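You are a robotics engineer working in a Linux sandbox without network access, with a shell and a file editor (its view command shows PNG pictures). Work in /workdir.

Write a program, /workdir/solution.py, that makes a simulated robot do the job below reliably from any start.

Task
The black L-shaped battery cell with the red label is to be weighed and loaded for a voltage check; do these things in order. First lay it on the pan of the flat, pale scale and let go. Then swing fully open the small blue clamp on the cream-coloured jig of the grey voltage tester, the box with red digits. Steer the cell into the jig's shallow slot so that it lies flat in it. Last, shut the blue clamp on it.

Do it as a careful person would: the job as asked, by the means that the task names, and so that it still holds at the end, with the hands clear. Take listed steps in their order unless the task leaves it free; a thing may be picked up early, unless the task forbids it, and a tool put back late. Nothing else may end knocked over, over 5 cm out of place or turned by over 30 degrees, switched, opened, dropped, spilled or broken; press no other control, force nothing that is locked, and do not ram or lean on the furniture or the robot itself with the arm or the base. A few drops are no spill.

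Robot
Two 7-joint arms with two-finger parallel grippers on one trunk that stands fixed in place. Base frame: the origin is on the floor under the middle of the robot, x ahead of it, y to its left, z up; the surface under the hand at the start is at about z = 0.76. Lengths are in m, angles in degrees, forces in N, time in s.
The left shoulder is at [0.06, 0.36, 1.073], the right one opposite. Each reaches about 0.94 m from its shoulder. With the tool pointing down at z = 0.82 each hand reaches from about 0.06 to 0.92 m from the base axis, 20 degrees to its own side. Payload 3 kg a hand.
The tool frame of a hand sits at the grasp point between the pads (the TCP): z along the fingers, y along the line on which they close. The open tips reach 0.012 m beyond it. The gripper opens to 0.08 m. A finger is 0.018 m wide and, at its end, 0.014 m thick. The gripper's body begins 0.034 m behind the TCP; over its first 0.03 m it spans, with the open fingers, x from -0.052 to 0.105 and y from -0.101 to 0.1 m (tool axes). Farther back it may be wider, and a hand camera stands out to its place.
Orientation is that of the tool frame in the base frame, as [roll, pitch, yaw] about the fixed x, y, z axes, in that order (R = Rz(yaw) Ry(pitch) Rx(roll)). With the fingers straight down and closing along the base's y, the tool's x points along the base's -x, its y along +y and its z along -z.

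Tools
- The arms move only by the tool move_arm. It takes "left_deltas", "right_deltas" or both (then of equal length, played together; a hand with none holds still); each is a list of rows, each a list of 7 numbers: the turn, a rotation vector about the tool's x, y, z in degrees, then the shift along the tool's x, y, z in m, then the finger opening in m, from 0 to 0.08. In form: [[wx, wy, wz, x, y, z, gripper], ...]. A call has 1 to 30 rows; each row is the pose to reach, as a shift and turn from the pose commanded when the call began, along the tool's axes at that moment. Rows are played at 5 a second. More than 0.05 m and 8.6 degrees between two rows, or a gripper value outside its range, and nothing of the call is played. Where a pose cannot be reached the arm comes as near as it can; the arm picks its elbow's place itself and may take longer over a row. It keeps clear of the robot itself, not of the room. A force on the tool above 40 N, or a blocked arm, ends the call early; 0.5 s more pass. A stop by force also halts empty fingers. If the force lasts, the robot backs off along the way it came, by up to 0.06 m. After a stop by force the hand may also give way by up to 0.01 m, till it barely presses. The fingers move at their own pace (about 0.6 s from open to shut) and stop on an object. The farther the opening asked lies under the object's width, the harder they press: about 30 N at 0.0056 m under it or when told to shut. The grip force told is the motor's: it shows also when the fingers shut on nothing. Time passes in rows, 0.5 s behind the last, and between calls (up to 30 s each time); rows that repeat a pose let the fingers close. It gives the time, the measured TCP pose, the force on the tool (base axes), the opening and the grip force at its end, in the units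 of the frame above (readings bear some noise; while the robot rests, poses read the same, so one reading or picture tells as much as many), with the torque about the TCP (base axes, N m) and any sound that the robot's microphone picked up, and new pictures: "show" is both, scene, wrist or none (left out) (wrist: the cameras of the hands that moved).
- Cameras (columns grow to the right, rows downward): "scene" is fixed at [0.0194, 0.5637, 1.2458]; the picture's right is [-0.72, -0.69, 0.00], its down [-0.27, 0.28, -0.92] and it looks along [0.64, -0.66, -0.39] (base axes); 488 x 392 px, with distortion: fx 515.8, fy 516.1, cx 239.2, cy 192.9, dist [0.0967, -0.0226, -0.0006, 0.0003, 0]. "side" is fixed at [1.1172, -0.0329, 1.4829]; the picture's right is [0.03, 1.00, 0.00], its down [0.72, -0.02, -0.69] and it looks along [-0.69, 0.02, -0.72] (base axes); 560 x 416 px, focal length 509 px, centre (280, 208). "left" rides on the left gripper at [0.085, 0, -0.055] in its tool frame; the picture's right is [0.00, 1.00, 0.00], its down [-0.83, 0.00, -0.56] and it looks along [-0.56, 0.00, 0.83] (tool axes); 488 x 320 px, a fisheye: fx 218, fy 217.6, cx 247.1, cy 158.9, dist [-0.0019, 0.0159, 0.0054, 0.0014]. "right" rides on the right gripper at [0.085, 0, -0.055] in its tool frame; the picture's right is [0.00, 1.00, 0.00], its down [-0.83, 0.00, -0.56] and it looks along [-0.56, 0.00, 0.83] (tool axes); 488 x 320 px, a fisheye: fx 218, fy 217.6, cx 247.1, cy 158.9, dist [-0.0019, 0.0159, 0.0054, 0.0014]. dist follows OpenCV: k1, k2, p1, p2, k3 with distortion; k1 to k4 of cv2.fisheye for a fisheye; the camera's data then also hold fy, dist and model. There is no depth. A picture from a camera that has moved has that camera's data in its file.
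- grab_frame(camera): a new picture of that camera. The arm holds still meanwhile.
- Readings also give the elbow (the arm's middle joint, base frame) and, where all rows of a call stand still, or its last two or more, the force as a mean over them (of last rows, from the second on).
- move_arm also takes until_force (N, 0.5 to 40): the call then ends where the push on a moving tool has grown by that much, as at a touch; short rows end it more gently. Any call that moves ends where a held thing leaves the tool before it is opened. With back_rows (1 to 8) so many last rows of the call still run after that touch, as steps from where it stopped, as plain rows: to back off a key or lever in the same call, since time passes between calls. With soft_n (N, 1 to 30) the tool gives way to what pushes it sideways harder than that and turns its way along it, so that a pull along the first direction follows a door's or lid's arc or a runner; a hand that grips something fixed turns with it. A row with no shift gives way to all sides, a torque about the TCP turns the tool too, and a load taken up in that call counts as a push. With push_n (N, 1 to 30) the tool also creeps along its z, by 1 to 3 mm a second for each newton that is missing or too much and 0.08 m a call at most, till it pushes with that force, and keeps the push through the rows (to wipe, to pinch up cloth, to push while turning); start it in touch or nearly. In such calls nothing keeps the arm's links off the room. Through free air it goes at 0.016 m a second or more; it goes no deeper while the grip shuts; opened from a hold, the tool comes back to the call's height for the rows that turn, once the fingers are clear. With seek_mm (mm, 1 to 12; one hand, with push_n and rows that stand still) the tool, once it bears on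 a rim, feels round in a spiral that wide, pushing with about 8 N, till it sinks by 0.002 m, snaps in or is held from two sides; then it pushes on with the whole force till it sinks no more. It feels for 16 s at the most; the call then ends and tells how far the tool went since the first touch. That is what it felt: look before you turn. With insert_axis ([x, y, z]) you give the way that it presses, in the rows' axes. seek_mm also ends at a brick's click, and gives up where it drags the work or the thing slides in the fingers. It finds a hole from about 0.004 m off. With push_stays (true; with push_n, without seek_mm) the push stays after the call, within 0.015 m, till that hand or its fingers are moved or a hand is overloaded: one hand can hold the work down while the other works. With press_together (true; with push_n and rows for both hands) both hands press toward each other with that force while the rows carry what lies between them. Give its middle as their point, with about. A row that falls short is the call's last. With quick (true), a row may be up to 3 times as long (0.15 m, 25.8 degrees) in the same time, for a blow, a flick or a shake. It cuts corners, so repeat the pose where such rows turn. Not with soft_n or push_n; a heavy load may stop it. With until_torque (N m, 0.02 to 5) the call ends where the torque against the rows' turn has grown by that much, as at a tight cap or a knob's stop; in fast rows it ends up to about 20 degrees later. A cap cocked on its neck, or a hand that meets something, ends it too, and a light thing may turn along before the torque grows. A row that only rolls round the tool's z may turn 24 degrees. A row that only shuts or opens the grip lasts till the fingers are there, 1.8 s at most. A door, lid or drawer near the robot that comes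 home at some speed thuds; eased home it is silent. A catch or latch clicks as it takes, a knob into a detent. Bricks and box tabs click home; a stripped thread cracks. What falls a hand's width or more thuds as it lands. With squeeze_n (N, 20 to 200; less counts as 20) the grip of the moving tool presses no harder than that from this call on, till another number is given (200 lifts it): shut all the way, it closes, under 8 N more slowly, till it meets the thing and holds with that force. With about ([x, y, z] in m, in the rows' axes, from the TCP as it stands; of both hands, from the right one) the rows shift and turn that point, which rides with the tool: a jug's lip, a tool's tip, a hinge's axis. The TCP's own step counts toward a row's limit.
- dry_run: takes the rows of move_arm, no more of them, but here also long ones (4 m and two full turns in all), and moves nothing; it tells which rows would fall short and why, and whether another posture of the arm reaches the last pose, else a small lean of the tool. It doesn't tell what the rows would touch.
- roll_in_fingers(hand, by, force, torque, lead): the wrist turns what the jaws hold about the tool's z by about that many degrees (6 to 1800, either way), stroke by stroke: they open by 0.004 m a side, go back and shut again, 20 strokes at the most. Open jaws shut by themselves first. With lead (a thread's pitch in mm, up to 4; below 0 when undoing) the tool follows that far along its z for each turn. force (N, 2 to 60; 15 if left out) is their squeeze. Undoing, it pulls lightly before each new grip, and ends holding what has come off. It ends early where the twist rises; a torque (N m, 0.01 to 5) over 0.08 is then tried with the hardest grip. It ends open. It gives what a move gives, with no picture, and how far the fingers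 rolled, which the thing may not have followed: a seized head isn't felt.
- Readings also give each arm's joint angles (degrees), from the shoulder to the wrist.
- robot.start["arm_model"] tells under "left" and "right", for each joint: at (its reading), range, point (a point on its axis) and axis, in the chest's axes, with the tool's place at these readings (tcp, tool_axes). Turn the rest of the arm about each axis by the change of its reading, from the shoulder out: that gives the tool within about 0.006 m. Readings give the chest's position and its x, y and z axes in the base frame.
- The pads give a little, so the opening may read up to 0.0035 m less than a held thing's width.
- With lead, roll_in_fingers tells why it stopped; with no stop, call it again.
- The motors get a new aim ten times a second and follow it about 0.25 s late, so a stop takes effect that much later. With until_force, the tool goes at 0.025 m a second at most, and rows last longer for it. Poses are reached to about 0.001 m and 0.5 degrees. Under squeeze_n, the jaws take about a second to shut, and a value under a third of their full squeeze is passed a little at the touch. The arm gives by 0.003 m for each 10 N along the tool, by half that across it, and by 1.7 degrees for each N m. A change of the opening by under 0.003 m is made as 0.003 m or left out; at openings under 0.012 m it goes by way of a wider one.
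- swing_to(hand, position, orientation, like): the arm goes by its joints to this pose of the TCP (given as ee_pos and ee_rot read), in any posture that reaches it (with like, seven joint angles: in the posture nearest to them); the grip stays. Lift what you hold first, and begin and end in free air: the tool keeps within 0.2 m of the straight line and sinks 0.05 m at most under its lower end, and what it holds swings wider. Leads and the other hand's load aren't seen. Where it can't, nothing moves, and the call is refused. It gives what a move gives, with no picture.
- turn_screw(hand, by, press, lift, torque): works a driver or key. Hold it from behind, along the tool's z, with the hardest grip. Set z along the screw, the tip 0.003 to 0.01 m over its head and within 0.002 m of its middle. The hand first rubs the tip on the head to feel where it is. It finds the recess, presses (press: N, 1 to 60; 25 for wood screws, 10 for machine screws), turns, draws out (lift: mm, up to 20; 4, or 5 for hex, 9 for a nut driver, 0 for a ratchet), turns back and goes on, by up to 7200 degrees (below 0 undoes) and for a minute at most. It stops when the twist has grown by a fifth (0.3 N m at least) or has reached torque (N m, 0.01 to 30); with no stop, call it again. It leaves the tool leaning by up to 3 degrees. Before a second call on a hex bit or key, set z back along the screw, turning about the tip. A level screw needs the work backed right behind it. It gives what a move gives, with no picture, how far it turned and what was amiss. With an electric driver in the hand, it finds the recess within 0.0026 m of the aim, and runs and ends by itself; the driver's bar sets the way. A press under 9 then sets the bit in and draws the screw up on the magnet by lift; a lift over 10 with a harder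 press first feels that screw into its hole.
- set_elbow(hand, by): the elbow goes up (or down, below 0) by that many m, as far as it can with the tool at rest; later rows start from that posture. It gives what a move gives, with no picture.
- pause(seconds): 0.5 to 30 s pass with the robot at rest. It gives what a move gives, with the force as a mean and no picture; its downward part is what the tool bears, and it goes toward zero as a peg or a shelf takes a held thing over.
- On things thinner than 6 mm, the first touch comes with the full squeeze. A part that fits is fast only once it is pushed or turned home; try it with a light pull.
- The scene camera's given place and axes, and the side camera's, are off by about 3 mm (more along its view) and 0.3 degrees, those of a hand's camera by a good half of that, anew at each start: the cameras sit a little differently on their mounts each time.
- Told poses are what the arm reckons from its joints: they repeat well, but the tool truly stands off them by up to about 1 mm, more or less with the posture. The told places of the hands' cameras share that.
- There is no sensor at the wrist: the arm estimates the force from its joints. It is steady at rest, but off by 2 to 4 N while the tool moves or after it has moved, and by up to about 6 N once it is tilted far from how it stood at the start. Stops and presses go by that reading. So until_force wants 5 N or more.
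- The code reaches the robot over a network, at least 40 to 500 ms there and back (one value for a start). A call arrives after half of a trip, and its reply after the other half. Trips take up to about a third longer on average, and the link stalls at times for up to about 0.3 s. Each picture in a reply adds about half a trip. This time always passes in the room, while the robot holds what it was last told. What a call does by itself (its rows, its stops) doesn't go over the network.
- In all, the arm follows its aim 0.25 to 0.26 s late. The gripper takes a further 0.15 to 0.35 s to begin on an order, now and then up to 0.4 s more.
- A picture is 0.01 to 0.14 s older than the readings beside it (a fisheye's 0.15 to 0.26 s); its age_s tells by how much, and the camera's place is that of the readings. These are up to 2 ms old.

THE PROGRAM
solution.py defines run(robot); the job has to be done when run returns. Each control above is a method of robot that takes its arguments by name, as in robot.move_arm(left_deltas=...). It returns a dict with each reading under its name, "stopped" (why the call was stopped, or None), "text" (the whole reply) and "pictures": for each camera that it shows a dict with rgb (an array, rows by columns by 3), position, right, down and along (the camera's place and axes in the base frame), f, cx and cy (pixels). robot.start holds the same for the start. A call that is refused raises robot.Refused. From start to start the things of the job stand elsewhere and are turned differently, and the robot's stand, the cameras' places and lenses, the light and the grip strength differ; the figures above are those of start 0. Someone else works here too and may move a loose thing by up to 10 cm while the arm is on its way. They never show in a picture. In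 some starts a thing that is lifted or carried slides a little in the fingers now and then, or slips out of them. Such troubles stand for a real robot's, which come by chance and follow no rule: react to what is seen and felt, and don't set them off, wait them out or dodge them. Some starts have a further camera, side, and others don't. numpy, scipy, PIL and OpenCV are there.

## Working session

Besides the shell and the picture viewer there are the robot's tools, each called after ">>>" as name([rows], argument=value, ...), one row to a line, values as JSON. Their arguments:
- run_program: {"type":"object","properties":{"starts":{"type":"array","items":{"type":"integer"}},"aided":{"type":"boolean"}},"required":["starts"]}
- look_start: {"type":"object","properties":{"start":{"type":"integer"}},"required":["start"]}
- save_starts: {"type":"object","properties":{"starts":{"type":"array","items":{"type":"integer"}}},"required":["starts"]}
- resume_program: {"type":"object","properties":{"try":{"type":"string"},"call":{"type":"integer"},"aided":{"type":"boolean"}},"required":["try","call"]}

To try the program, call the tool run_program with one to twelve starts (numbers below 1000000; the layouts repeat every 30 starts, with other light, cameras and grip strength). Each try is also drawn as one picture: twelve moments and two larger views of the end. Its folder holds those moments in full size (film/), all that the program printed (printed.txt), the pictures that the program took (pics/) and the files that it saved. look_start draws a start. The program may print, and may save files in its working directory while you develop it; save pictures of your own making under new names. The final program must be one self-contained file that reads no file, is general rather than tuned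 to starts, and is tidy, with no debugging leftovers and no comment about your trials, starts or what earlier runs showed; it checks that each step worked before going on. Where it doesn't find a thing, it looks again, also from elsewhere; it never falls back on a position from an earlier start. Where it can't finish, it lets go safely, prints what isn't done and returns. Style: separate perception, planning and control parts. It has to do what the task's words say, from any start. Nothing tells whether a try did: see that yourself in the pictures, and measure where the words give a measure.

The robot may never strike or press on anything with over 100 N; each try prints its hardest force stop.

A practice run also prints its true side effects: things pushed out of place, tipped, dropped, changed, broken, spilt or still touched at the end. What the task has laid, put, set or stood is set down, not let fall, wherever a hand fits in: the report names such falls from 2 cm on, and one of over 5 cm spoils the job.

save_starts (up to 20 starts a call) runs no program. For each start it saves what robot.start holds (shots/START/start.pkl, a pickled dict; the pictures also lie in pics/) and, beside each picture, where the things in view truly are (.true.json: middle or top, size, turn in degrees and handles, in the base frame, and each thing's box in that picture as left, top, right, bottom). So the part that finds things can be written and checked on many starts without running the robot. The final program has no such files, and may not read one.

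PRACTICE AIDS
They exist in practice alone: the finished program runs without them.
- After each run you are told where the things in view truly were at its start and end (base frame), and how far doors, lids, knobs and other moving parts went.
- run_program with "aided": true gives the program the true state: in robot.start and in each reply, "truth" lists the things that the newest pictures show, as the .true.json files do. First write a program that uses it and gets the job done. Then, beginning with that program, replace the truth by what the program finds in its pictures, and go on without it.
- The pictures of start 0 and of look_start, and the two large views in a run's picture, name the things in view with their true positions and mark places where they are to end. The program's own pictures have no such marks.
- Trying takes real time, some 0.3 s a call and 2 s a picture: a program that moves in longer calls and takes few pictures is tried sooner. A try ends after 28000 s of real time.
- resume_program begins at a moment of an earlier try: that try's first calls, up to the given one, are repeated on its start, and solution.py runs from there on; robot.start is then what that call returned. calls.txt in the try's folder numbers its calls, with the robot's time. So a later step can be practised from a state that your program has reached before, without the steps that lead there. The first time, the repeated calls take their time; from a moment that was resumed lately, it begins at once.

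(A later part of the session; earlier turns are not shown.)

```bash
cd /workdir; ls; ls dev runs; wc -l dev/p1.py dev/p2.py dev/p3.py dev/dbg.py; cat dev/build.sh; cat dev/p1.py
```

```text
dev
pics
runs
shots
solution.py
start0
v
dev:
__pycache__
ba0.py
base.py
build.sh
cam.py
data.py
dbg.py
fing.py
p1.py
p2.py
p3.py
sheet.py
show.py
sol.py
t1.py
t10.py
t11.py
t12.py
t2.py
t3.py
t4.py
t5.py
t6.py
t7.py
t8.py
t9.py
tab.py

runs:
003_start0
004_start0
005_start0
006_start1
006_start16
006_start18
006_start2
006_start23
006_start29
006_start3
006_start4
006_start5
006_start7
006_start8
006_start9
007_start0
007_start3
008_start3
  430 dev/p1.py
  150 dev/p2.py
  394 dev/p3.py
   43 dev/dbg.py
 1017 total
#!/bin/bash
# usage: build.sh [extra files...]
cd /workdir; cat dev/p1.py dev/p2.py dev/p3.py > dev/sol.py; cat dev/sol.py "$@" > solution.py; python3 -c "import ast;ast.parse(open('solution.py').read())"; wc -l dev/sol.py
"""Weigh the red-labelled battery cell, then clamp it in the voltage tester's jig.

The left hand moves the cell and the right hand works the clamp. Everything is found with
the two hand cameras. Poses are in metres and degrees; the models of the things and the
tolerances are written in millimetres.
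"""
import math
from collections import namedtuple

import cv2
import numpy as np
from scipy.spatial.transform import Rotation

MM = 0.001
UP = np.array([0.0, 0.0, 1.0])


# ========================================================================================
# Geometry and models
# ========================================================================================

def turn(axes, angles):
    return Rotation.from_euler(axes, angles, degrees=True).as_matrix()


def wrap(angle):
    return (angle + 180.0) % 360.0 - 180.0


class Frame:
    """A rigid pose. Calling it maps points from its own axes into its parent's."""

    def __init__(self, p=(0, 0, 0), R=np.eye(3)):
        self.p, self.R = np.array(p, float), np.array(R, float)

    @staticmethod
    def level(p, yaw=0.0):
        return Frame(p, turn("z", yaw))

    @staticmethod
    def mm(x, y, z, yaw=0.0):
        return Frame.level(np.array([x, y, z]) * MM, yaw)

    def __call__(self, points):
        return np.asarray(points, float) @ self.R.T + self.p

    def __matmul__(self, other):
        return Frame(self(other.p), self.R @ other.R)

    def inv(self):
        return Frame(-self.R.T @ self.p, self.R.T)

    def raised(self, height):
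        return Frame(self.p + UP * height, self.R)

    def at_z(self, z):
        return self.raised(z - self.p[2])

    def levelled(self):
        return Frame.level(self.p, self.yaw)

    def nudged(self, step):
        """Shifted by step[:3] and turned by step[3:], in its own axes."""
        return self @ Frame(step[:3], Rotation.from_rotvec(step[3:], degrees=True).as_matrix())

    @property
    def yaw(self):
        return math.degrees(math.atan2(self.R[1, 0] - self.R[0, 1], self.R[0, 0] + self.R[1, 1]))

    @property
    def tilt(self):
        return math.degrees(math.acos(np.clip(self.R[2, 2], -1, 1)))

    def near(self, other, mm, degrees):
        angle = math.degrees(Rotation.from_matrix(self.R.T @ other.R).magnitude())
        return np.linalg.norm(other.p - self.p) <= mm * MM and angle <= degrees


def rectangle(x0, x1, y0, y1):
    return np.array([(x0, y0), (x1, y0), (x1, y1), (x0, y1)], float)


def at_height(xy, z):
    xy = np.asarray(xy, float)
    return np.concatenate([xy, np.full(xy.shape[:-1] + (1,), z)], -1)


def box_corners(x0, x1, y0, y1, z0, z1):
    return np.vstack([at_height(rectangle(x0, x1, y0, y1), z) for z in (z0, z1)])


def distance_outside(outline, points):
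    """Signed distance of points (..., 2) from an outline: negative inside it."""
    contour = np.asarray(outline, np.float32)
    flat = np.asarray(points, float).reshape(-1, 2)
    distances = [-cv2.pointPolygonTest(contour, tuple(point), True) for point in flat]
    return np.reshape(distances, np.shape(points)[:-1])


BENCH_Z = 0.76      # rough height of the bench, refined by sight and touch
WORK_AREA = np.array([0.55, 0.05])

# Cell axes: origin under the middle of its bounding box, x along the long leg, y to the tabs.
CELL_OUTLINE = np.array([(49, 28), (10.6, 28), (10.6, 5.3), (-49, 5.3), (-49, -30.3),
                         (49, -30.3)])
CELL_LABEL = rectangle(-29.7, 0.2, -21.0, -5.1)
CELL_BOXES = [(-49, 49, -30.3, 5.3, 0, 4), (10.6, 49, 5.3, 42, 0, 4)]

# Scale axes: origin in the middle of its top, x away from its display.
SCALE_OUTLINE = rectangle(-110, 110, -85, 85)
PAN_OUTLINE = rectangle(-52, 88, -73, 73)
SCALE_HEIGHT = 18

# Jig axes: origin in the middle of the slot's floor, x toward the tester box.
JIG_OUTLINE = rectangle(-51.9, 97.7, -71, 71)
JIG_HEIGHT = 17.6
SLOT_OUTLINE = rectangle(-32, 32, -50.5, 50.5)
FENCE_HEIGHT = 4
FENCE_BOXES = [(-39, -33.5, 26, 50, 0, 2.5), (-39, -33.5, -50, -26, 0, 2.5), (-32, 32, 52, 57, 0, 2.5)]

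# Clamp axes: origin on the hinge, turning about y; those of the jig when it is shut.
CLAMP_HINGE = Frame.mm(73, -31, 14)
CLAMP_PLATE = (-43, 3, -19, 19, -4, 2)
CLAMP_PAD = (-40, -23, -19, 19, -14, -4)
CLAMP_KNOB = (-44, -28, -8, 8, 15, 30)
CLAMP_OPEN = 62

# Hand axes: the tool's, turned over so that a hand that points down has z up.
TOOL_TO_HAND = np.diag([-1.0, 1.0, -1.0])
FINGERTIP = 12
HAND_FOOTPRINT = [rectangle(-20, 20, -102, 102), rectangle(-105, 55, -25, 25),
                  rectangle(-45, 45, -45, 45)]


def clamp_frame(jig, angle):
    return jig @ CLAMP_HINGE @ Frame(R=turn("y", angle))


def hand_boxes(opening):
    """What the hand's camera sees of the hand, as boxes (x0, x1, y0, y1, z0, z1)."""
    half = opening / MM / 2
    boxes = [(-19, 60, -105, 105, 33, 50)]
    for inner, outer, low, high in ((0, 14, -FINGERTIP, 4), (9, 22, 2, 12), (16, 29, 10, 34)):
        boxes += [(-9, 9, half + inner, half + outer, low, high),
                  (-9, 9, -half - outer, -half - inner, low, high)]
    return boxes


# ========================================================================================
# Perception
# ========================================================================================

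class View:
    """A picture of a hand's fisheye camera, with the pose of that hand."""

    FIELD = math.radians(60)

    def __init__(self, picture, hand, opening, mount_error=(0, 0, 0)):
        self.rgb = picture["rgb"].astype(np.float32)
        self.hand, self.opening = hand, opening
        self.blinds = [(hand, hand_boxes(opening))]
        u, _, vt = np.linalg.svd(np.array([picture[k] for k in ("right", "down", "along")]))
        self.axes = u @ vt
        self.eye = np.array(picture["position"]) + hand.R @ np.asarray(mount_error, float)
        self.focal = np.array([picture["f"], picture.get("fy", picture["f"])])
        self.centre = np.array([picture["cx"], picture["cy"]])
        self.lens = np.r_[np.array(picture["dist"], float)[3::-1], 1.0]

    def project(self, points):
        q = (points - self.eye) @ self.axes.T
        radius = np.hypot(q[..., 0], q[..., 1]) + 1e-12
        angle = np.arctan2(radius, q[..., 2])
        stretch = angle * np.polyval(self.lens, angle ** 2) / radius
        return q[..., :2] * stretch[..., None] * self.focal + self.centre

    def colours(self, pixels):
        pixels = pixels.astype(np.float32)
        return cv2.remap(self.rgb, pixels[..., 0], pixels[..., 1], cv2.INTER_CUBIC,
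                         borderMode=cv2.BORDER_REPLICATE).clip(0, 255)

    def sees(self, points, margin=1.5):
        """Which points lie in the picture and not behind the hand or what it holds."""
        pixels = self.project(points)
        seen = ((pixels > 3) & (pixels < np.array(self.rgb.shape[1::-1]) - 4)).all(-1)
        seen &= np.linalg.norm((pixels - self.centre) / self.focal, axis=-1) < self.FIELD
        for frame, boxes in self.blinds:
            eye = frame.inv()(self.eye) / MM
            rays = frame.inv()(points) / MM - eye + 1e-9
            for box in boxes:
                a = (np.array(box[0::2]) - margin - eye) / rays
                b = (np.array(box[1::2]) + margin - eye) / rays
                seen &= np.minimum(a, b).max(-1) > np.maximum(a, b).min(-1).clip(None, 1)
        return seen


def ramp(value, zero, one):
    return np.clip((value - zero) / (one - zero), 0, 1)


def colour_classes(rgb):
    """How well each pixel agrees with each colour word, from 0 to 1."""
    r, g, b = np.moveaxis(rgb, -1, 0)
    total, brightness = r + g + b + 30, rgb.mean(-1)
    mat = ramp((np.minimum(g - r, g - b)) / total, 0.015, 0.05)
    red = ramp((r - g) / total, 0.05, 0.12) * ramp((g - b) / total, 0.10, 0.06)
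    grey = (1 - mat) * ramp((rgb.max(-1) - rgb.min(-1)) / total, 0.17, 0.11)
    dark, pale = grey * ramp(brightness, 140, 105), grey * ramp(brightness, 95, 140)
    return {"mat": mat, "red": red, "dark": dark, "pale": pale, "grey": grey,
            "blue": ramp((b - r) / total, 0.14, 0.22), "not dark": 1 - dark, "not pale": 1 - pale}


class TopView:
    """A view laid out on a level grid: rows run along the base's x, columns along its y."""

    def __init__(self, view, centre, half_size, pitch):
        steps = np.arange(-half_size, half_size, pitch)
        self.points = at_height(np.stack(np.meshgrid(steps, steps, indexing="ij"), -1), 0) + centre
        self.seen = view.sees(self.points).astype(np.float32)
        self.classes = colour_classes(view.colours(view.project(self.points)))


class Pattern:
    """A thing's colours from above, for finding it roughly at any place and turn.

    A zone is (colour, outline, inner, outer, full): the band between two distances from the
    outline, and the share of it in that colour that earns the full score.
    """

    def __init__(self, zones, pitch, yaws):
        self.pitch, self.yaws = pitch * MM, yaws
        size = math.ceil(max(np.hypot(*z[1].T).max() + max(z[3], 0) for z in zones) / pitch)
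        steps = np.arange(-size, size + 1) * pitch
        grid = np.stack(np.meshgrid(steps, steps, indexing="ij"), -1)
        self.size, self.zones = size, []
        for colour, outline, inner, outer, full in zones:
            distance = distance_outside(outline, grid)
            band = ((distance > inner) & (distance < outer)).astype(np.float32)
            self.zones.append((colour, band / band.sum(), full))

    def best_match(self, view, centre, radius, in_sight):
        """The best score (0 to 1) and level pose within a square round `centre`.

        A zone loses score when less than the share `in_sight` of it can be seen.
        """
        top = TopView(view, centre, radius + self.size * self.pitch, self.pitch)
        layers = [np.dstack([top.classes[colour] * top.seen, top.seen]).astype(np.float32)
                  for colour, _, _ in self.zones]
        best = (0.0, None)
        for yaw in self.yaws:
            spin = cv2.getRotationMatrix2D((self.size, self.size), float(yaw), 1)
            score = np.ones(top.seen.shape, np.float32)
            for layer, (_, band, full) in zip(layers, self.zones):
                sums = cv2.filter2D(layer, -1, cv2.warpAffine(band, spin, band.shape),
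                                    borderType=cv2.BORDER_CONSTANT)
                score *= np.clip(sums[..., 0] / np.maximum(sums[..., 1], in_sight) / full, 0, 1)
            peak = np.unravel_index(score.argmax(), score.shape)
            if score[peak] > best[0]:
                best = (float(score[peak]), Frame.level(top.points[peak], yaw))
        return best


class Edges:
    """Points along a thing's straight edges, for fitting its exact pose.

    A segment is (start, end, out, wall, tint). The colour mix `tint` falls across the edge in
    the direction `out`. Where the wall under an edge faces the camera, its foot is what shows.
    """

    def __init__(self, segments, spacing, inset):
        rows = []
        for start, end, out, wall, tint in segments:
            length = np.linalg.norm(end - start)
            along = (end - start) / length
            for s in np.linspace(inset, length - inset, max(2, round(length / spacing))):
                rows.append(((start + along * s) * MM, along, out, wall * MM, tint))
        self.points, self.along, self.out, self.wall, self.tint = map(np.array, zip(*rows))

    @staticmethod
    def of_outline(corners, z, wall, tint, closed=True):
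        """The segments of a level outline whose corners run anticlockwise."""
        corners = at_height(corners, z)
        pairs = list(zip(corners, np.roll(corners, -1, 0)))[:None if closed else -1]
        return [(a, b, np.cross(b - a, UP) / np.linalg.norm(b - a), wall, tint) for a, b in pairs]

    def search(self, view, pose, reach, gamma):
        """Each point with its normal in the picture, the edge's offset on it and its contrast."""
        facing = ((pose.inv()(view.eye) - self.points) * self.out).sum(1) > 0
        points = self.points - np.outer(self.wall * facing, UP)
        pixels = view.project(pose(points))
        along = view.project(pose(points + self.along * MM)) - pixels
        out = view.project(pose(points + self.out * MM)) - pixels
        span = float(np.clip(reach * np.median(np.linalg.norm(along, axis=1)), 2.0, 25.0))
        along /= np.linalg.norm(along, axis=1, keepdims=True)
        normal = along[:, ::-1] * (1, -1)
        normal *= np.sign((normal * out).sum(1))[:, None]

        steps = np.arange(-math.ceil(span) - 3, math.ceil(span) + 3.1, 0.5)
        line = pixels[:, None] + normal[:, None] * steps[:, None]
        levels = np.mean([view.colours(line + along[:, None] * side) for side in (-1.2, 0, 1.2)], 0)
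        mean = levels.mean((1, 2), keepdims=True) + 10
        levels = mean / gamma * (levels / mean) ** gamma
        profile = cv2.GaussianBlur((levels * self.tint[:, None]).sum(-1), (9, 1), 1.4)
        fall = -np.gradient(profile, 0.5, axis=1)
        peaks = (fall >= np.roll(fall, 1, 1)) & (fall >= np.roll(fall, -1, 1)) & (abs(steps) <= span)
        merit = peaks * np.sqrt(fall.clip(0)) * np.exp(-0.5 * (steps / span) ** 2)
        rows, best = np.arange(len(points)), merit.argmax(1).clip(1, len(steps) - 2)
        before, peak, after = (fall[rows, best + k] for k in (-1, 0, 1))
        shift = (after - before) / np.maximum(2 * peak - before - after, 1e-6)
        return points, normal, steps[best] + 0.25 * shift.clip(-1, 1), peak * (merit.max(1) > 0)

    def fit(self, view, guess, slack, reach, sees=None):
        """The support (share of visible points that lie on an edge) and the fitted pose.

        `slack` tells how far the guess may be off (3 x mm, 3 x degrees, in its own axes), and
        `reach` how far from it the edges are first sought.
        """
        scale = np.array(slack, float) * (MM, MM, MM, 1, 1, 1)
        state, support = np.zeros(6), 0.0
        for width, gamma in [(reach * k, 0.6) for k in (1, 1, 0.6, 0.3)] + [(0.8, 2.2)] * 2:
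            pose = guess.nudged(state * scale)
            points, normal, offset, contrast = self.search(view, pose, width, gamma)
            visible = (sees or view.sees)(pose(points))
            if visible.mean() < 0.25:
                return 0.0, guess
            pixels = view.project(pose(points))
            slopes = np.stack([((view.project(guess.nudged((state + d) * scale)(points)) - pixels)
                                * normal).sum(1) for d in np.eye(6) * 0.01], 1) / 0.01
            trust, change = visible * ramp(contrast, 0, 3), np.zeros(6)
            for tolerance in np.geomspace(max(1.0, 2 * np.median(abs(offset[visible]))), 0.6, 6):
                weight = trust / (1 + ((offset - slopes @ change) / tolerance) ** 2)
                change = np.linalg.solve(slopes.T @ (slopes * weight[:, None]) + np.eye(6),
                                         slopes.T @ (weight * offset) - state)
            state += change
            support = np.mean(((abs(offset - slopes @ change) < 1.2) & (contrast > 1.2))[visible])
        return float(support), guess.nudged(state * scale)


WHITE, RED = np.array([0.33, 0.33, 0.33]), np.array([1.0, 0.0, 0.0])
NOT_GREEN = np.array([0.5, -1.6, 0.65])
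INSIDE = -math.inf

Thing = namedtuple("Thing", "pattern edges slack reach heights")

CELL = Thing(
    Pattern([("red", CELL_LABEL, INSIDE, 0, 0.8), ("dark", CELL_OUTLINE, INSIDE, -2, 0.85),
             ("not dark", CELL_OUTLINE, 2.5, 10, 1)], 3.5, range(0, 360, 8)),
    Edges(Edges.of_outline(np.roll(CELL_OUTLINE, -1, 0), 2.9, 2.9, NOT_GREEN, closed=False)
          + Edges.of_outline(CELL_LABEL, 3.6, 0, RED), 2.5, 2.5),
    slack=(6, 6, 8, 5, 5, 5), reach=5, heights=(0, SCALE_HEIGHT))

SCALE = Thing(
    Pattern([("pale", SCALE_OUTLINE, INSIDE, -4, 0.7), ("grey", SCALE_OUTLINE, INSIDE, -3, 1),
             ("mat", SCALE_OUTLINE, 3, 14, 0.9)], 5, range(-90, 90, 5)),
    Edges(Edges.of_outline(rectangle(-108.5, 108.5, -83.5, 83.5), 0, 0, RED), 6, 22),
    slack=(10, 10, 1, 0.3, 0.3, 5), reach=10, heights=(SCALE_HEIGHT,))

JIG = Thing(
    Pattern([("pale", JIG_OUTLINE, INSIDE, -3, 0.9), ("not pale", JIG_OUTLINE, 4, 18, 1),
             ("blue", rectangle(30, 105, -60, -4), INSIDE, 0, 0.08)], 5, range(0, 360, 6)),
    Edges(Edges.of_outline(np.roll(JIG_OUTLINE, 2, 0), 0, JIG_HEIGHT, RED, closed=False)
          + Edges.of_outline([(JIG_OUTLINE[2, 0], 0), JIG_OUTLINE[2]], 0, 0, RED, closed=False), 3, 3),
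    slack=(10, 10, 4, 0.5, 0.5, 5), reach=10, heights=(JIG_HEIGHT,))


def find(thing, views, bench_z, centre=WORK_AREA, radius=0.45):
    """The thing's pose in the view that shows it best, or None."""
    matches = [(*thing.pattern.best_match(view, at_height(centre[:2], bench_z + height * MM),
                                          radius, 0.85), view)
               for view in views for height in thing.heights]
    fits = [(score, *thing.edges.fit(view, rough, thing.slack, thing.reach))
            for score, rough, view in matches if score > 0.5]
    merit, pose = max([(score * support, pose) for score, support, pose in fits],
                      key=lambda fit: fit[0], default=(0, None))
    return pose if merit > 0.45 else None


def track(thing, view, guess):
    """The exact pose of a thing that is expected at `guess` or near it, or None."""
    fits = [thing.edges.fit(view, guess, thing.slack, thing.reach)]
    if fits[0][0] < 0.85:
        for rise in (-10 * MM, 0, 10 * MM):
            score, rough = thing.pattern.best_match(view, guess.p + UP * rise, 0.12, 0.45)
            if score > 0.3:
                fits.append(thing.edges.fit(view, rough, thing.slack, thing.reach))
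    support, pose = max(fits, key=lambda fit: fit[0])
    return pose if support > 0.6 else None


def measure_clamp(view, jig):
    """The clamp's angle: the one at which its drawn blue plate best covers the blue seen."""
    def paint(canvas, angle, box, value):
        pixels = view.project(clamp_frame(jig, angle)(box_corners(*box) * MM))
        hull = cv2.convexHull(np.round(pixels * 16).astype(np.int32))
        cv2.fillConvexPoly(canvas, hull, value, cv2.LINE_AA, 4)

    angles = np.arange(-4, CLAMP_OPEN + 8)
    sweep = np.zeros(view.rgb.shape[:2], np.uint8)
    for angle in angles:
        paint(sweep, angle, CLAMP_PLATE, 255)
    region = cv2.dilate(sweep, np.ones((7, 7), np.uint8)) > 0
    blue = colour_classes(view.rgb[region])["blue"]
    scores = []
    for angle in angles:
        canvas = np.zeros_like(sweep)
        above = clamp_frame(jig, angle).inv()(view.eye)[2] > 0
        paint(canvas, angle, CLAMP_PLATE, 255)
        paint(canvas, angle, CLAMP_KNOB if above else CLAMP_PAD, 0)
        drawn = canvas[region] / 255
        scores.append(drawn @ blue / math.sqrt((drawn @ drawn) * (blue @ blue) + 1e-9))
    return float(angles[np.argmax(scores)]) if max(scores) > 0.5 else None


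def measure_mount(view):
    """How far the camera sits off its told place, from the seams between pads and fingers."""
    segments = []
    for side in (-1, 1):
        apex = np.array([-9, side * (view.opening / MM / 2 + 9.4), 4.3])
        segments += [(apex, apex + way, (0, -side, 0), 0, WHITE) for way in ((0, 0, -14), (17, 0, 0))]
    support, seen = Edges(segments, 1.2, 2).fit(view, view.hand, (5, 5, 5, 0.01, 0.01, 0.01), 5,
                                                sees=lambda points: np.ones(len(points), bool))
    return -(view.hand.inv() @ seen).p if support > 0.8 else None


def measure_mat(views, bench_z, pitch):
    """A grid of points on the bench, and which of them some view shows as bare mat."""
    tops = [TopView(view, at_height(WORK_AREA, bench_z), 0.6, pitch) for view in views]
    mat = np.any([top.classes["mat"] * top.seen > 0.5 for top in tops], 0).astype(np.uint8)
    for cleaning in (cv2.MORPH_CLOSE, cv2.MORPH_OPEN):
        mat = cv2.morphologyEx(mat, cleaning, np.ones((3, 3), np.uint8))
    return tops[0].points, mat > 0
```

```bash
cd /workdir; cat dev/p2.py; cat dev/dbg.py
```

```text
# ========================================================================================
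# Planning
# ========================================================================================

# The hand's pose in cell axes. Only the first grip leaves the fingers room in the slot.
GRIPS = [Frame.mm(-7.5, -12.5, FINGERTIP, 0), Frame.mm(-7.5, -12.5, FINGERTIP, 180),
         Frame.mm(29.8, 18, FINGERTIP, 90), Frame.mm(29.8, 18, FINGERTIP, -90)]
SLOT_GRIP = GRIPS[0]
CELL_OPENING = 0.046

# The cell's pose in the axes of the scale and of the jig.
ON_PAN = Frame.mm(18, 0, 0, -90)
IN_SLOT = Frame.mm(0, 0, 0, -90)

KNOB_GRIP = np.array([-36, 0, 27]) * MM
KNOB_OPENING = 0.04
CLAMP_OVERSHOOT = 4


class BenchMap:
    """Where the fingers and the hand's body find room."""

    PITCH = 4 * MM

    def __init__(self, views, bench_z, cell, scale, jig):
        self.points, mat = measure_mat(views, bench_z, self.PITCH)
        mat |= self.covered_by([(cell, rectangle(-49, 49, -31, 42))], 12)
        ahead = np.zeros_like(mat)
        ahead[:np.argmax(mat.sum(1) * self.PITCH > 0.2) + 2] = True
        stations = [(scale, SCALE_OUTLINE), (jig, JIG_OUTLINE)]
        docks = [(place @ SLOT_GRIP, outline) for place in (scale @ ON_PAN, jig @ IN_SLOT)
                 for outline in HAND_FOOTPRINT]
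        passable = mat | ahead | self.covered_by(stations + docks, 16)
        self.clearance = self.room(passable) - self.room(~passable)
        self.openness = np.minimum(self.room(mat | ahead) - 0.14, self.room(mat) - 0.085)

    def pixels(self, points):
        return np.round((points - self.points[0, 0])[..., :2] / self.PITCH).astype(np.int32)

    def covered_by(self, shapes, margin):
        mask = np.zeros(self.points.shape[:2], np.uint8)
        for frame, outline in shapes:
            cv2.fillPoly(mask, [self.pixels(frame(at_height(outline, 0) * MM))[:, ::-1].copy()], 1)
        return self.room(mask == 0) <= margin * MM

    def room(self, free):
        return cv2.distanceTransform(free.astype(np.uint8), cv2.DIST_L2, 5) * self.PITCH

    def hand_clearance(self, hand):
        """Millimetres from the hand's body to the nearest thing that may be tall; < 0 inside."""
        footprint = self.covered_by([(hand, outline) for outline in HAND_FOOTPRINT], 0)
        return self.clearance[footprint].min() / MM

    def open_spot(self, point):
        """The nearest place on the mat where the hand can turn all the way round."""
        spots = self.points[self.openness >= min(0, self.openness.max())]
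        return spots[np.linalg.norm((spots - point)[:, :2], axis=1).argmin()]


def finger_clearance(hand, scale, jig):
    """Millimetres from the open fingers to the scale or the jig, if these stand higher."""
    half = CELL_OPENING / MM / 2
    corners = [(x, side * y, -FINGERTIP) for x in (-9, 9) for side in (-1, 1) for y in (half, half + 17)]
    tips = hand(np.array(corners) * MM)
    gaps = [distance_outside(outline, station.inv()(tips)[:, :2] / MM)[tips[:, 2] < station.p[2] - 8 * MM]
            for station, outline in ((scale, SCALE_OUTLINE), (jig, JIG_OUTLINE))]
    return np.concatenate(gaps + [[math.inf]]).min()


def choose_grip(cell, bench, scale, jig, wrist, failures):
    """The index of the grip to use: the slot's own, unless the wrist or the room is against it."""
    def cost(index):
        hand = cell @ GRIPS[index]
        return ((index > 0) + 0.7 * failures[index]
                + max(0, abs(wrist.twist(hand)) - 100) / 100
                + max(0, abs(wrist.twist(hand)) - wrist.limit)
                + max(0, 10 - bench.hand_clearance(hand)) / 4
                + max(0, 5 - finger_clearance(hand, scale, jig)) / 2)
    return min(range(len(GRIPS)), key=cost)


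def grip_suits_slot(held):
    """Whether a cell at this pose in the hand can be put into the slot."""
    error = (held @ SLOT_GRIP).inv()
    return (abs(error.p / MM) < (6.5, 3, 2)).all() and abs(error.yaw) < 5 and error.tilt < 6


def regrip_pose(spot, held, wrist):
    """How to lay the cell at a spot so that this grip and the slot's are both within reach."""
    change = wrap((held @ SLOT_GRIP).yaw)
    return Frame.level(spot, wrist.middle_yaw(spot) + change / 2 - SLOT_GRIP.yaw)


def carry_route(start, goal, bench, z):
    """Level poses of the cell: out to open mat, across while turning, and in to the goal."""
    def beside(pose):
        return Frame.level(bench.open_spot(pose.p), pose.yaw).at_z(z)
    route = [start.levelled().at_z(z)]
    if not route[0].near(goal.at_z(z), 30, 10):
        route += [beside(start), beside(goal)]
    return route + [goal.at_z(z)]


def knob_hand(jig, angle):
    return Frame.level(clamp_frame(jig, angle)(KNOB_GRIP), jig.yaw)


def lies_on_pan(cell, scale):
    corners = (scale.inv() @ cell)(at_height(CELL_OUTLINE, 0) * MM) / MM
    return (distance_outside(PAN_OUTLINE, corners[:, :2]).max() < 0
            and abs(corners[:, 2].mean()) < 7 and cell.tilt < 4)


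def lies_in_slot(cell, jig):
    pose = jig.inv() @ cell
    corners = pose(at_height(CELL_OUTLINE, 0) * MM) / MM
    return (distance_outside(SLOT_OUTLINE, corners[:, :2]).max() < 0.6
            and abs(wrap(pose.yaw - IN_SLOT.yaw)) < 3 and abs(pose.p[2]) < 3 * MM and pose.tilt < 2)


class Wrist:
    """The last joint's range, as a twist of the hand against its bearing from the shoulder."""

    def __init__(self, model, chest, hand):
        self.shoulder = np.array(chest) + model["point"][0]
        low, high = model["range"][-1]
        to_middle = ((low + high) / 2 - model["at"][-1]) * np.sign(model["axis"][-1][2])
        self.middle = hand.yaw - self.bearing(hand.p) + to_middle
        self.limit = (high - low) / 2 - 18

    def bearing(self, point):
        return math.degrees(math.atan2(*(point - self.shoulder)[1::-1]))

    def middle_yaw(self, point):
        return self.bearing(point) + self.middle

    def twist(self, hand):
        return wrap(hand.yaw - self.middle_yaw(hand.p))

    def path(self, start, goal, step):
        """Poses along a straight line, turning the way that stays inside the range."""
        yaws = [self.middle_yaw(pose.p) + self.twist(pose) for pose in (start, goal)]
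        leans = [Rotation.from_matrix(turn("z", -pose.yaw) @ pose.R).as_rotvec(degrees=True)
                 for pose in (start, goal)]
        turning = abs(yaws[1] - yaws[0]) + np.linalg.norm(leans[1] - leans[0])
        count = max(1, math.ceil(np.linalg.norm(goal.p - start.p) / step), math.ceil(turning / 7))
        return [Frame.level(p, yaw).nudged(np.r_[0, 0, 0, lean]) for p, yaw, lean in
                zip(*(np.linspace(*ends, count + 1)[1:] for ends in ((start.p, goal.p), yaws, leans)))]


# ---- development wrapper ----
import pickle as _pk, time as _time
np.set_printoptions(precision=1, suppress=True, linewidth=220)
_LOG = open('log.txt', 'w'); _VIEWS = []; _T = {}
def _log(*a): print(*a, file=_LOG, flush=True)
def _f(p):
    if not isinstance(p, Frame): return p
    return f"[{p.p[0]*1e3:.1f} {p.p[1]*1e3:.1f} {p.p[2]*1e3:.1f} y{p.yaw:.1f} t{p.tilt:.1f}]"
class _Rec:
    def __init__(s, r): s.r = r; s.start = r.start; s.Refused = r.Refused; s.n = 0
    def note(s, r):
        for t in r.get('truth', []): _T[t['name']] = t
    def move_arm(s, **k):
        r = s.r.move_arm(**k); s.n += 1; s.note(r); sd = 'left' if 'left_deltas' in k else 'right'; rows = k[sd+'_deltas']
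        if k.get('show'): return s.seen(r, sd)
        extra = [l for l in r['text'].split('\n') if not l.startswith(('t:', 'left_', 'right_', 'chest', 'left joints', 'right joints', 'stopped in'))]
        _log(f"   #{s.n} t{r['t']:.1f} {sd[0]} n{len(rows)} g{rows[0][6]}", {a: b for a, b in k.items() if 'deltas' not in a} or '', np.array(r[sd+'_ee_pos'])*1e3, np.array(r[sd+'_ee_rot']), 'F', np.array(r[sd+'_wrist_force']), 'op', r[sd+'_opening'], r[sd+'_grasp_force'], 'q', np.array(r[sd+'_joint angles']).round().astype(int), (r['stopped'] or '')[:60], extra or '')
        return r
    def seen(s, r, camera):
        p = r['pictures'][camera]
        H = Frame(r[camera+'_ee_pos'], turn('xyz', r[camera+'_ee_rot']) @ TOOL_TO_HAND)
        _VIEWS.append((s.n, camera, p, H.p, H.R, r[camera+'_opening'], dict(_T)))
        _log(f"   #{s.n} look {camera} v{len(_VIEWS)-1}", _f(H), 'cam', H.inv()(p['position'])*1e3, {t['name'][:4]: {k: v for k, v in t.items() if k in ('centre', 'yaw', 'tilt', 'now')} for t in r.get('truth', []) if t['name'] in ('red-flagged battery cell', 'blue tester clamp')} or '')
        return r
_NAMES = {id(CELL): 'cell', id(SCALE): 'scale', id(JIG): 'jig'}
def _wrap(owner, name, pre=False):
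    fn = owner[name] if isinstance(owner, dict) else getattr(owner, name)
    def g(*a, **k):
        if pre: _log('>', name)
        t = _time.process_time(); r = fn(*a, **k)
        _log('<', name, *[_NAMES.get(id(x)) or _f(x) for x in a if isinstance(x, (Frame, Thing, float, int))], '->', _f(r) if not isinstance(r, (View, tuple, np.ndarray)) else (r*1e3 if isinstance(r, np.ndarray) else 'view'), f'({_time.process_time()-t:.1f}s)')
        return r
    if isinstance(owner, dict): owner[name] = g
    else: setattr(owner, name, g)
for _n in ('find', 'track', 'measure_clamp', 'measure_mount', 'choose_grip', 'grip_suits_slot', 'lies_on_pan', 'lies_in_slot'): _wrap(globals(), _n)
for _n in ('survey', 'pick', 'give_back', 'put_aside', 'try_weighing', 'try_loading', 'line_up', 'swing_clamp', 'find_cell_again', 'withdraw'): _wrap(Job, _n, True)
_wrap(Job, 'lower')
_run = run
def run(robot):
    try: _run(_Rec(robot))
    finally: _pk.dump(_VIEWS, open('views.pkl', 'wb'))
```

```bash
cd /workdir; cat dev/p3.py
```

```text
# ========================================================================================
# Control
# ========================================================================================

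TRIES = 8
TRAVEL_Z = BENCH_Z + 0.24
WIDE = 0.08

# Viewpoints (x, y, z, pitch) of the left hand, mirrored for the right, round by round.
VIEWPOINTS = [[(0.45, 0.20, 1.08, 20), (0.48, 0.20, 1.08, -3)],
              [(0.40, 0.35, 1.08, 20), (0.58, 0.32, 1.05, 0), (0.58, 0.14, 1.05, 0)]]
PARK = (0.38, 0.45, 1.08, 0)


class Failure(Exception):
    """A step that could not be done."""


class Arm:
    """One arm with its hand and camera. Moves are reckoned from the measured pose."""

    ROWS = 20

    def __init__(self, robot, side):
        self.robot, self.side = robot, side
        self.read(robot.start)
        self.grip = min(self.opening, WIDE)
        self.wrist = Wrist(robot.start["arm_model"][side], robot.start["chest position"], self.pose)
        self.mount_error = None

    def read(self, reply):
        self.pose = Frame(reply[f"{self.side}_ee_pos"],
                          turn("xyz", reply[f"{self.side}_ee_rot"]) @ TOOL_TO_HAND)
        self.opening = reply[f"{self.side}_opening"]
        self.pictures = reply.get("pictures")

    def send(self, rows, **options):
        """Play rows of turn and shift. True unless something stopped them."""
        rows = [[*map(float, row), self.grip] for row in rows]
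        reply = self.robot.move_arm(**{f"{self.side}_deltas": rows}, **options)
        self.read(reply)
        return not reply["stopped"]

    def follow(self, poses, **options):
        for first in range(0, len(poses), self.ROWS):
            steps = [self.pose.inv() @ pose for pose in poses[first:first + self.ROWS]]
            rows = [np.r_[TOOL_TO_HAND @ Rotation.from_matrix(step.R).as_rotvec(degrees=True),
                          TOOL_TO_HAND @ step.p] for step in steps]
            if not self.send(rows, **options):
                return False
        return True

    def move(self, goal, step=0.04):
        """Go straight to a pose. True if the hand got there."""
        for _ in range(3):
            if not self.follow(self.wrist.path(self.pose, goal, step) + [goal]):
                return False
            if self.pose.near(goal, 1.5, 1):
                return True
        return self.pose.near(goal, 5, 3)

    def travel(self, goal):
        """Go to a pose by way of a height that clears what stands on the bench."""
        route = [goal]
        if not self.pose.at_z(goal.p[2]).near(goal, 25, 12):
            route = [pose.at_z(max(pose.p[2], TRAVEL_Z)) for pose in (self.pose, goal)] + route
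        return all(self.pose.near(pose, 1, 1) or self.move(pose) for pose in route)

    def go_to_viewpoint(self, x, y, z, pitch):
        self.grip = WIDE
        return self.travel(Frame((x, y if self.side == "left" else -y, z), turn("y", pitch)))

    def feel_toward(self, goal):
        """Creep toward a pose. True if the hand touched something on the way."""
        return not self.follow(self.wrist.path(self.pose, goal, 2.5 * MM), until_force=6)

    def set_fingers(self, opening, **options):
        self.grip = opening
        self.send([np.zeros(6)] * 5, **options)

    def look(self):
        self.send([np.zeros(6)], show="wrist")
        picture = self.pictures[self.side]
        if self.mount_error is None and self.opening > 0.07:
            self.mount_error = measure_mount(View(picture, self.pose, self.opening))
        return View(picture, self.pose, self.opening,
                    np.zeros(3) if self.mount_error is None else self.mount_error)


class Job:
    """The steps of the job, and what is known of the things."""

    def __init__(self, robot):
        self.left, self.right = Arm(robot, "left"), Arm(robot, "right")
        self.cell = self.scale = self.jig = self.bench = None
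        self.bench_z = BENCH_Z
        self.held = None                    # the cell's pose in the left hand
        self.grip_failures = [0] * len(GRIPS)

    # --- Looking ---

    def survey(self):
        """Find the cell, the scale and the jig from above, and map the room round them."""
        things = {"cell": CELL, "scale": SCALE, "jig": JIG}
        found, views = dict.fromkeys(things), []
        for viewpoints in VIEWPOINTS:
            fresh = []
            for arm in (self.right, self.left):
                for viewpoint in viewpoints:
                    arm.go_to_viewpoint(*viewpoint)
                    fresh.append(arm.look())
                if arm is self.right:
                    arm.go_to_viewpoint(*PARK)
            views += fresh
            found = {name: found[name] or find(things[name], fresh, self.bench_z) for name in things}
            if all(found.values()):
                self.cell, self.scale, self.jig = (found[name].levelled() for name in things)
                self.bench_z = self.jig.p[2] - JIG_HEIGHT * MM
                self.bench = BenchMap(views, self.bench_z, self.cell, self.scale, self.jig)
                return
            self.left.go_to_viewpoint(*PARK)
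        raise Failure("found no " + " and no ".join(name for name in things if not found[name]))

    def find_cell_again(self):
        """Look for the cell from above the hand's place, then all over the bench."""
        self.left.grip = WIDE
        self.left.move(self.left.pose.levelled().at_z(TRAVEL_Z))
        self.cell = find(CELL, [self.left.look()], self.bench_z, self.left.pose.p, 0.25)
        if self.cell:
            self.cell = self.cell.levelled()
        else:
            self.survey()

    def look_at_held_cell(self):
        """Measure the cell in the fingers. Gives the view, or None if the cell is gone."""
        view = self.left.look()
        cell = self.holding() and track(CELL, view, view.hand @ self.held)
        if not cell or np.linalg.norm(cell.p - view.hand.p) > 0.07:
            return None
        self.held = view.hand.inv() @ cell
        view.blinds.append((cell, CELL_BOXES))
        return view

    def holding(self):
        return self.held is not None and self.left.opening > 0.02

    # --- Moving the cell ---

    def carry_z(self):
        return self.bench_z + (JIG_HEIGHT + FENCE_HEIGHT + 10) * MM

    def move_cell(self, pose, step=0.04):
        return self.left.move(pose @ self.held.inv(), step) and self.holding()

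    def approach(self, grip):
        """Bring the open fingers just over the cell. False if it isn't where it was thought."""
        self.left.grip = CELL_OPENING
        for height in (80, 26):
            if not self.left.travel(self.cell @ grip @ Frame.mm(0, 0, height)):
                return False
            expected, seen = self.cell, track(CELL, self.left.look(), self.cell)
            self.cell = seen and (seen if seen.tilt > 5 else seen.levelled())
            if not seen or not self.cell.near(expected, 14, 9):
                return False
        return self.left.move(self.cell @ grip @ Frame.mm(0, 0, 24))

    def pick(self):
        """One try at lifting the cell. True if it is in the fingers afterwards."""
        if not self.cell:
            self.find_cell_again()
        index = choose_grip(self.cell, self.bench, self.scale, self.jig, self.left.wrist,
                            self.grip_failures)
        if not self.approach(GRIPS[index]):
            return False
        hand = self.cell @ GRIPS[index]
        self.left.feel_toward(hand @ Frame.mm(0, 0, -5))
        if (hand.inv() @ self.left.pose).p[2] < 6 * MM:
            self.left.move(self.left.pose @ Frame.mm(0, 0, 0.3))
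            self.left.set_fingers(0.0, squeeze_n=25)
            self.held = GRIPS[index].inv()
        if not self.holding():
            self.grip_failures[index] += 1
            return self.give_back()
        cell = self.left.pose @ self.held
        if self.move_cell(cell.levelled().at_z(self.carry_z()), 0.015) and self.look_at_held_cell():
            return True
        return self.give_back()

    def give_back(self):
        """Set down whatever is in the fingers and rise; the cell must then be found anew."""
        if self.held is not None:
            self.left.set_fingers(0.0)
        if self.holding():
            self.left.feel_toward(self.left.pose.at_z(self.bench_z + (FINGERTIP - 5) * MM))
        self.release()
        self.cell = None
        return False

    def release(self):
        """Open the fingers and rise to where the cell shows as a whole."""
        self.left.set_fingers(CELL_OPENING)
        self.held = None
        self.left.move(self.left.pose.raised(0.07), 0.025)

    def carry(self, goal):
        """Take the held cell to above a place. Gives the view from there, or None if it's lost."""
        for pose in carry_route(self.left.pose @ self.held, goal, self.bench, self.carry_z()):
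            if not (self.left.pose @ self.held).near(pose, 4, 3) and not self.move_cell(pose):
                return None
        return self.look_at_held_cell()

    def lower(self, place):
        """Lower the held cell to a place. Gives the mm it stopped above it, or None if it's lost."""
        touched = self.left.feel_toward(place.raised(-6 * MM) @ self.held.inv())
        return ((self.left.pose @ self.held).p[2] - place.p[2]) / MM if touched and self.holding() else None

    def put_aside(self):
        """Lay the held cell on open mat, turned to suit the slot's grip."""
        spot = self.bench.open_spot(self.left.pose.p)
        place = regrip_pose(spot, self.held, self.left.wrist)
        if not self.carry(place) or self.lower(place) is None:
            return self.give_back()
        self.release()
        self.cell = place

    def fetch(self):
        """Get the cell into the hand, in the grip that suits the slot."""
        for _ in range(TRIES):
            if self.held is None and not self.pick():
                continue
            if grip_suits_slot(self.held):
                self.grip_failures = [0] * len(GRIPS)
                return
            self.put_aside()
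        raise Failure("could not get hold of the cell")

    # --- Weighing ---

    def try_weighing(self):
        self.fetch()
        view = self.carry(self.scale @ ON_PAN)
        if not view:
            return self.give_back()
        scale = track(SCALE, view, self.scale)
        if not scale:
            self.put_aside()
            self.survey()
            return False
        self.scale = scale.levelled()
        place = self.scale @ ON_PAN
        if not (self.left.pose @ self.held).at_z(place.p[2]).near(place, 8, 5):
            return False
        if self.lower(place) is None:
            return self.give_back()
        self.release()
        view = self.left.look()
        self.cell, scale = track(CELL, view, place), track(SCALE, view, self.scale)
        return bool(self.cell and scale) and lies_on_pan(self.cell, scale)

    def weigh(self):
        if not any(self.try_weighing() for _ in range(TRIES)):
            raise Failure("the cell did not come to lie on the pan")
        self.cell = self.cell.levelled()
        self.left.move(self.left.pose.at_z(TRAVEL_Z))

    # --- The clamp ---

    def inspect_jig(self):
        """Look at the jig with the right hand. Gives the view and the clamp's angle."""
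        for offset in (Frame.mm(-10, -20, 100), Frame.mm(0, -31, 130), None, Frame.mm(-10, -20, 100)):
            if offset is None:
                self.survey()
                continue
            self.right.grip = WIDE
            self.right.travel((self.jig @ offset).levelled())
            view = self.right.look()
            jig = track(JIG, view, self.jig)
            if jig:
                self.jig = jig.levelled()
                angle = measure_clamp(view, jig)
                if angle is not None:
                    return view, angle
        raise Failure("could not make out the clamp")

    def swing_clamp(self, start, end):
        """Take the knob between the fingers and lead it along its arc."""
        knob = knob_hand(self.jig, start)
        self.right.grip = KNOB_OPENING
        if self.right.move(knob.raised(0.045)) and self.right.move(knob.raised(0.022)):
            if not self.right.feel_toward(knob):
                self.right.set_fingers(0.0, squeeze_n=20)
                if 0.012 < self.right.opening < 0.024:
                    beyond = end + math.copysign(CLAMP_OVERSHOOT, end - start)
                    self.right.follow([knob_hand(self.jig, angle)
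                                       for angle in np.linspace(start, beyond, 13)[1:]])
                self.right.set_fingers(KNOB_OPENING)
        self.right.move(self.right.pose.at_z(self.jig.p[2] + 0.11), 0.025)

    def set_clamp(self, target):
        """Swing the clamp until it is seen at an end of its travel. Gives the last view."""
        for tries_left in range(4, -1, -1):
            view, angle = self.inspect_jig()
            if abs(angle - target) <= 5:
                return view
            if tries_left:
                self.swing_clamp(np.clip(angle, 0, CLAMP_OPEN), target)
        raise Failure(f"the clamp stays at {angle:.0f} degrees")

    def open_clamp(self):
        self.set_clamp(CLAMP_OPEN)
        self.right.go_to_viewpoint(*PARK)

    def shut_clamp(self):
        view = self.set_clamp(0)
        cell = track(CELL, view, self.jig @ IN_SLOT)
        if not cell or not cell.levelled().near(self.jig @ IN_SLOT, 6, 3):
            raise Failure("the cell is not seen in the slot under the shut clamp")

    # --- Loading ---

    def line_up(self):
        """Steer the held cell over the slot, both seen in one picture. True once it is there."""
        for looks_left in range(7, -1, -1):
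            view = self.look_at_held_cell()
            jig = view and track(JIG, view, self.jig)
            if not jig:
                return False
            self.jig = jig.levelled()
            hover = (self.jig @ IN_SLOT).raised((FENCE_HEIGHT + 3) * MM)
            cell = view.hand @ self.held
            slack = 0.5 if looks_left > 2 else 0.9
            if cell.near(hover, 1.5, 1.5) and cell.levelled().at_z(hover.p[2]).near(hover, slack, slack):
                return True
            if not self.move_cell(hover, 0.01):
                return False
        return False

    def try_loading(self):
        self.fetch()
        if not self.carry(self.jig @ IN_SLOT):
            return self.give_back()
        if not self.line_up():
            if self.holding():
                self.put_aside()
                self.survey()
                return False
            return self.give_back()
        place = self.jig @ IN_SLOT
        height = self.lower(place)
        if height is None:
            return self.give_back()
        if height > FENCE_HEIGHT / 2:
            return False
        self.release()
        view = self.left.look()
        jig = track(JIG, view, self.jig)
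        view.blinds.append((jig or self.jig, FENCE_BOXES))
        self.cell = track(CELL, view, place)
        return bool(self.cell and jig) and lies_in_slot(self.cell, jig)

    def load(self):
        if not any(self.try_loading() for _ in range(TRIES)):
            raise Failure("the cell did not come to lie flat in the slot")
        self.left.go_to_viewpoint(*PARK)

    # --- Ending ---

    def withdraw(self):
        """Let go of everything and take both hands clear."""
        if self.holding():
            self.put_aside()
        if self.right.grip == 0.0:
            self.right.set_fingers(KNOB_OPENING)
        for arm in (self.right, self.left):
            arm.move(arm.pose.at_z(max(arm.pose.p[2], TRAVEL_Z)))
            arm.go_to_viewpoint(*PARK)


def run(robot):
    job = Job(robot)
    steps = [("find the cell, the scale and the jig", job.survey),
             ("lay the cell on the scale", job.weigh),
             ("open the clamp", job.open_clamp),
             ("lay the cell in the slot", job.load),
             ("shut the clamp on the cell", job.shut_clamp)]
    try:
        while steps:
            steps[0][1]()
            print("Done:", steps.pop(0)[0])
    except (Failure, robot.Refused) as trouble:
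        print(f"Stopped: {trouble}. Not done:", "; ".join(name for name, _ in steps))
    job.withdraw()
```

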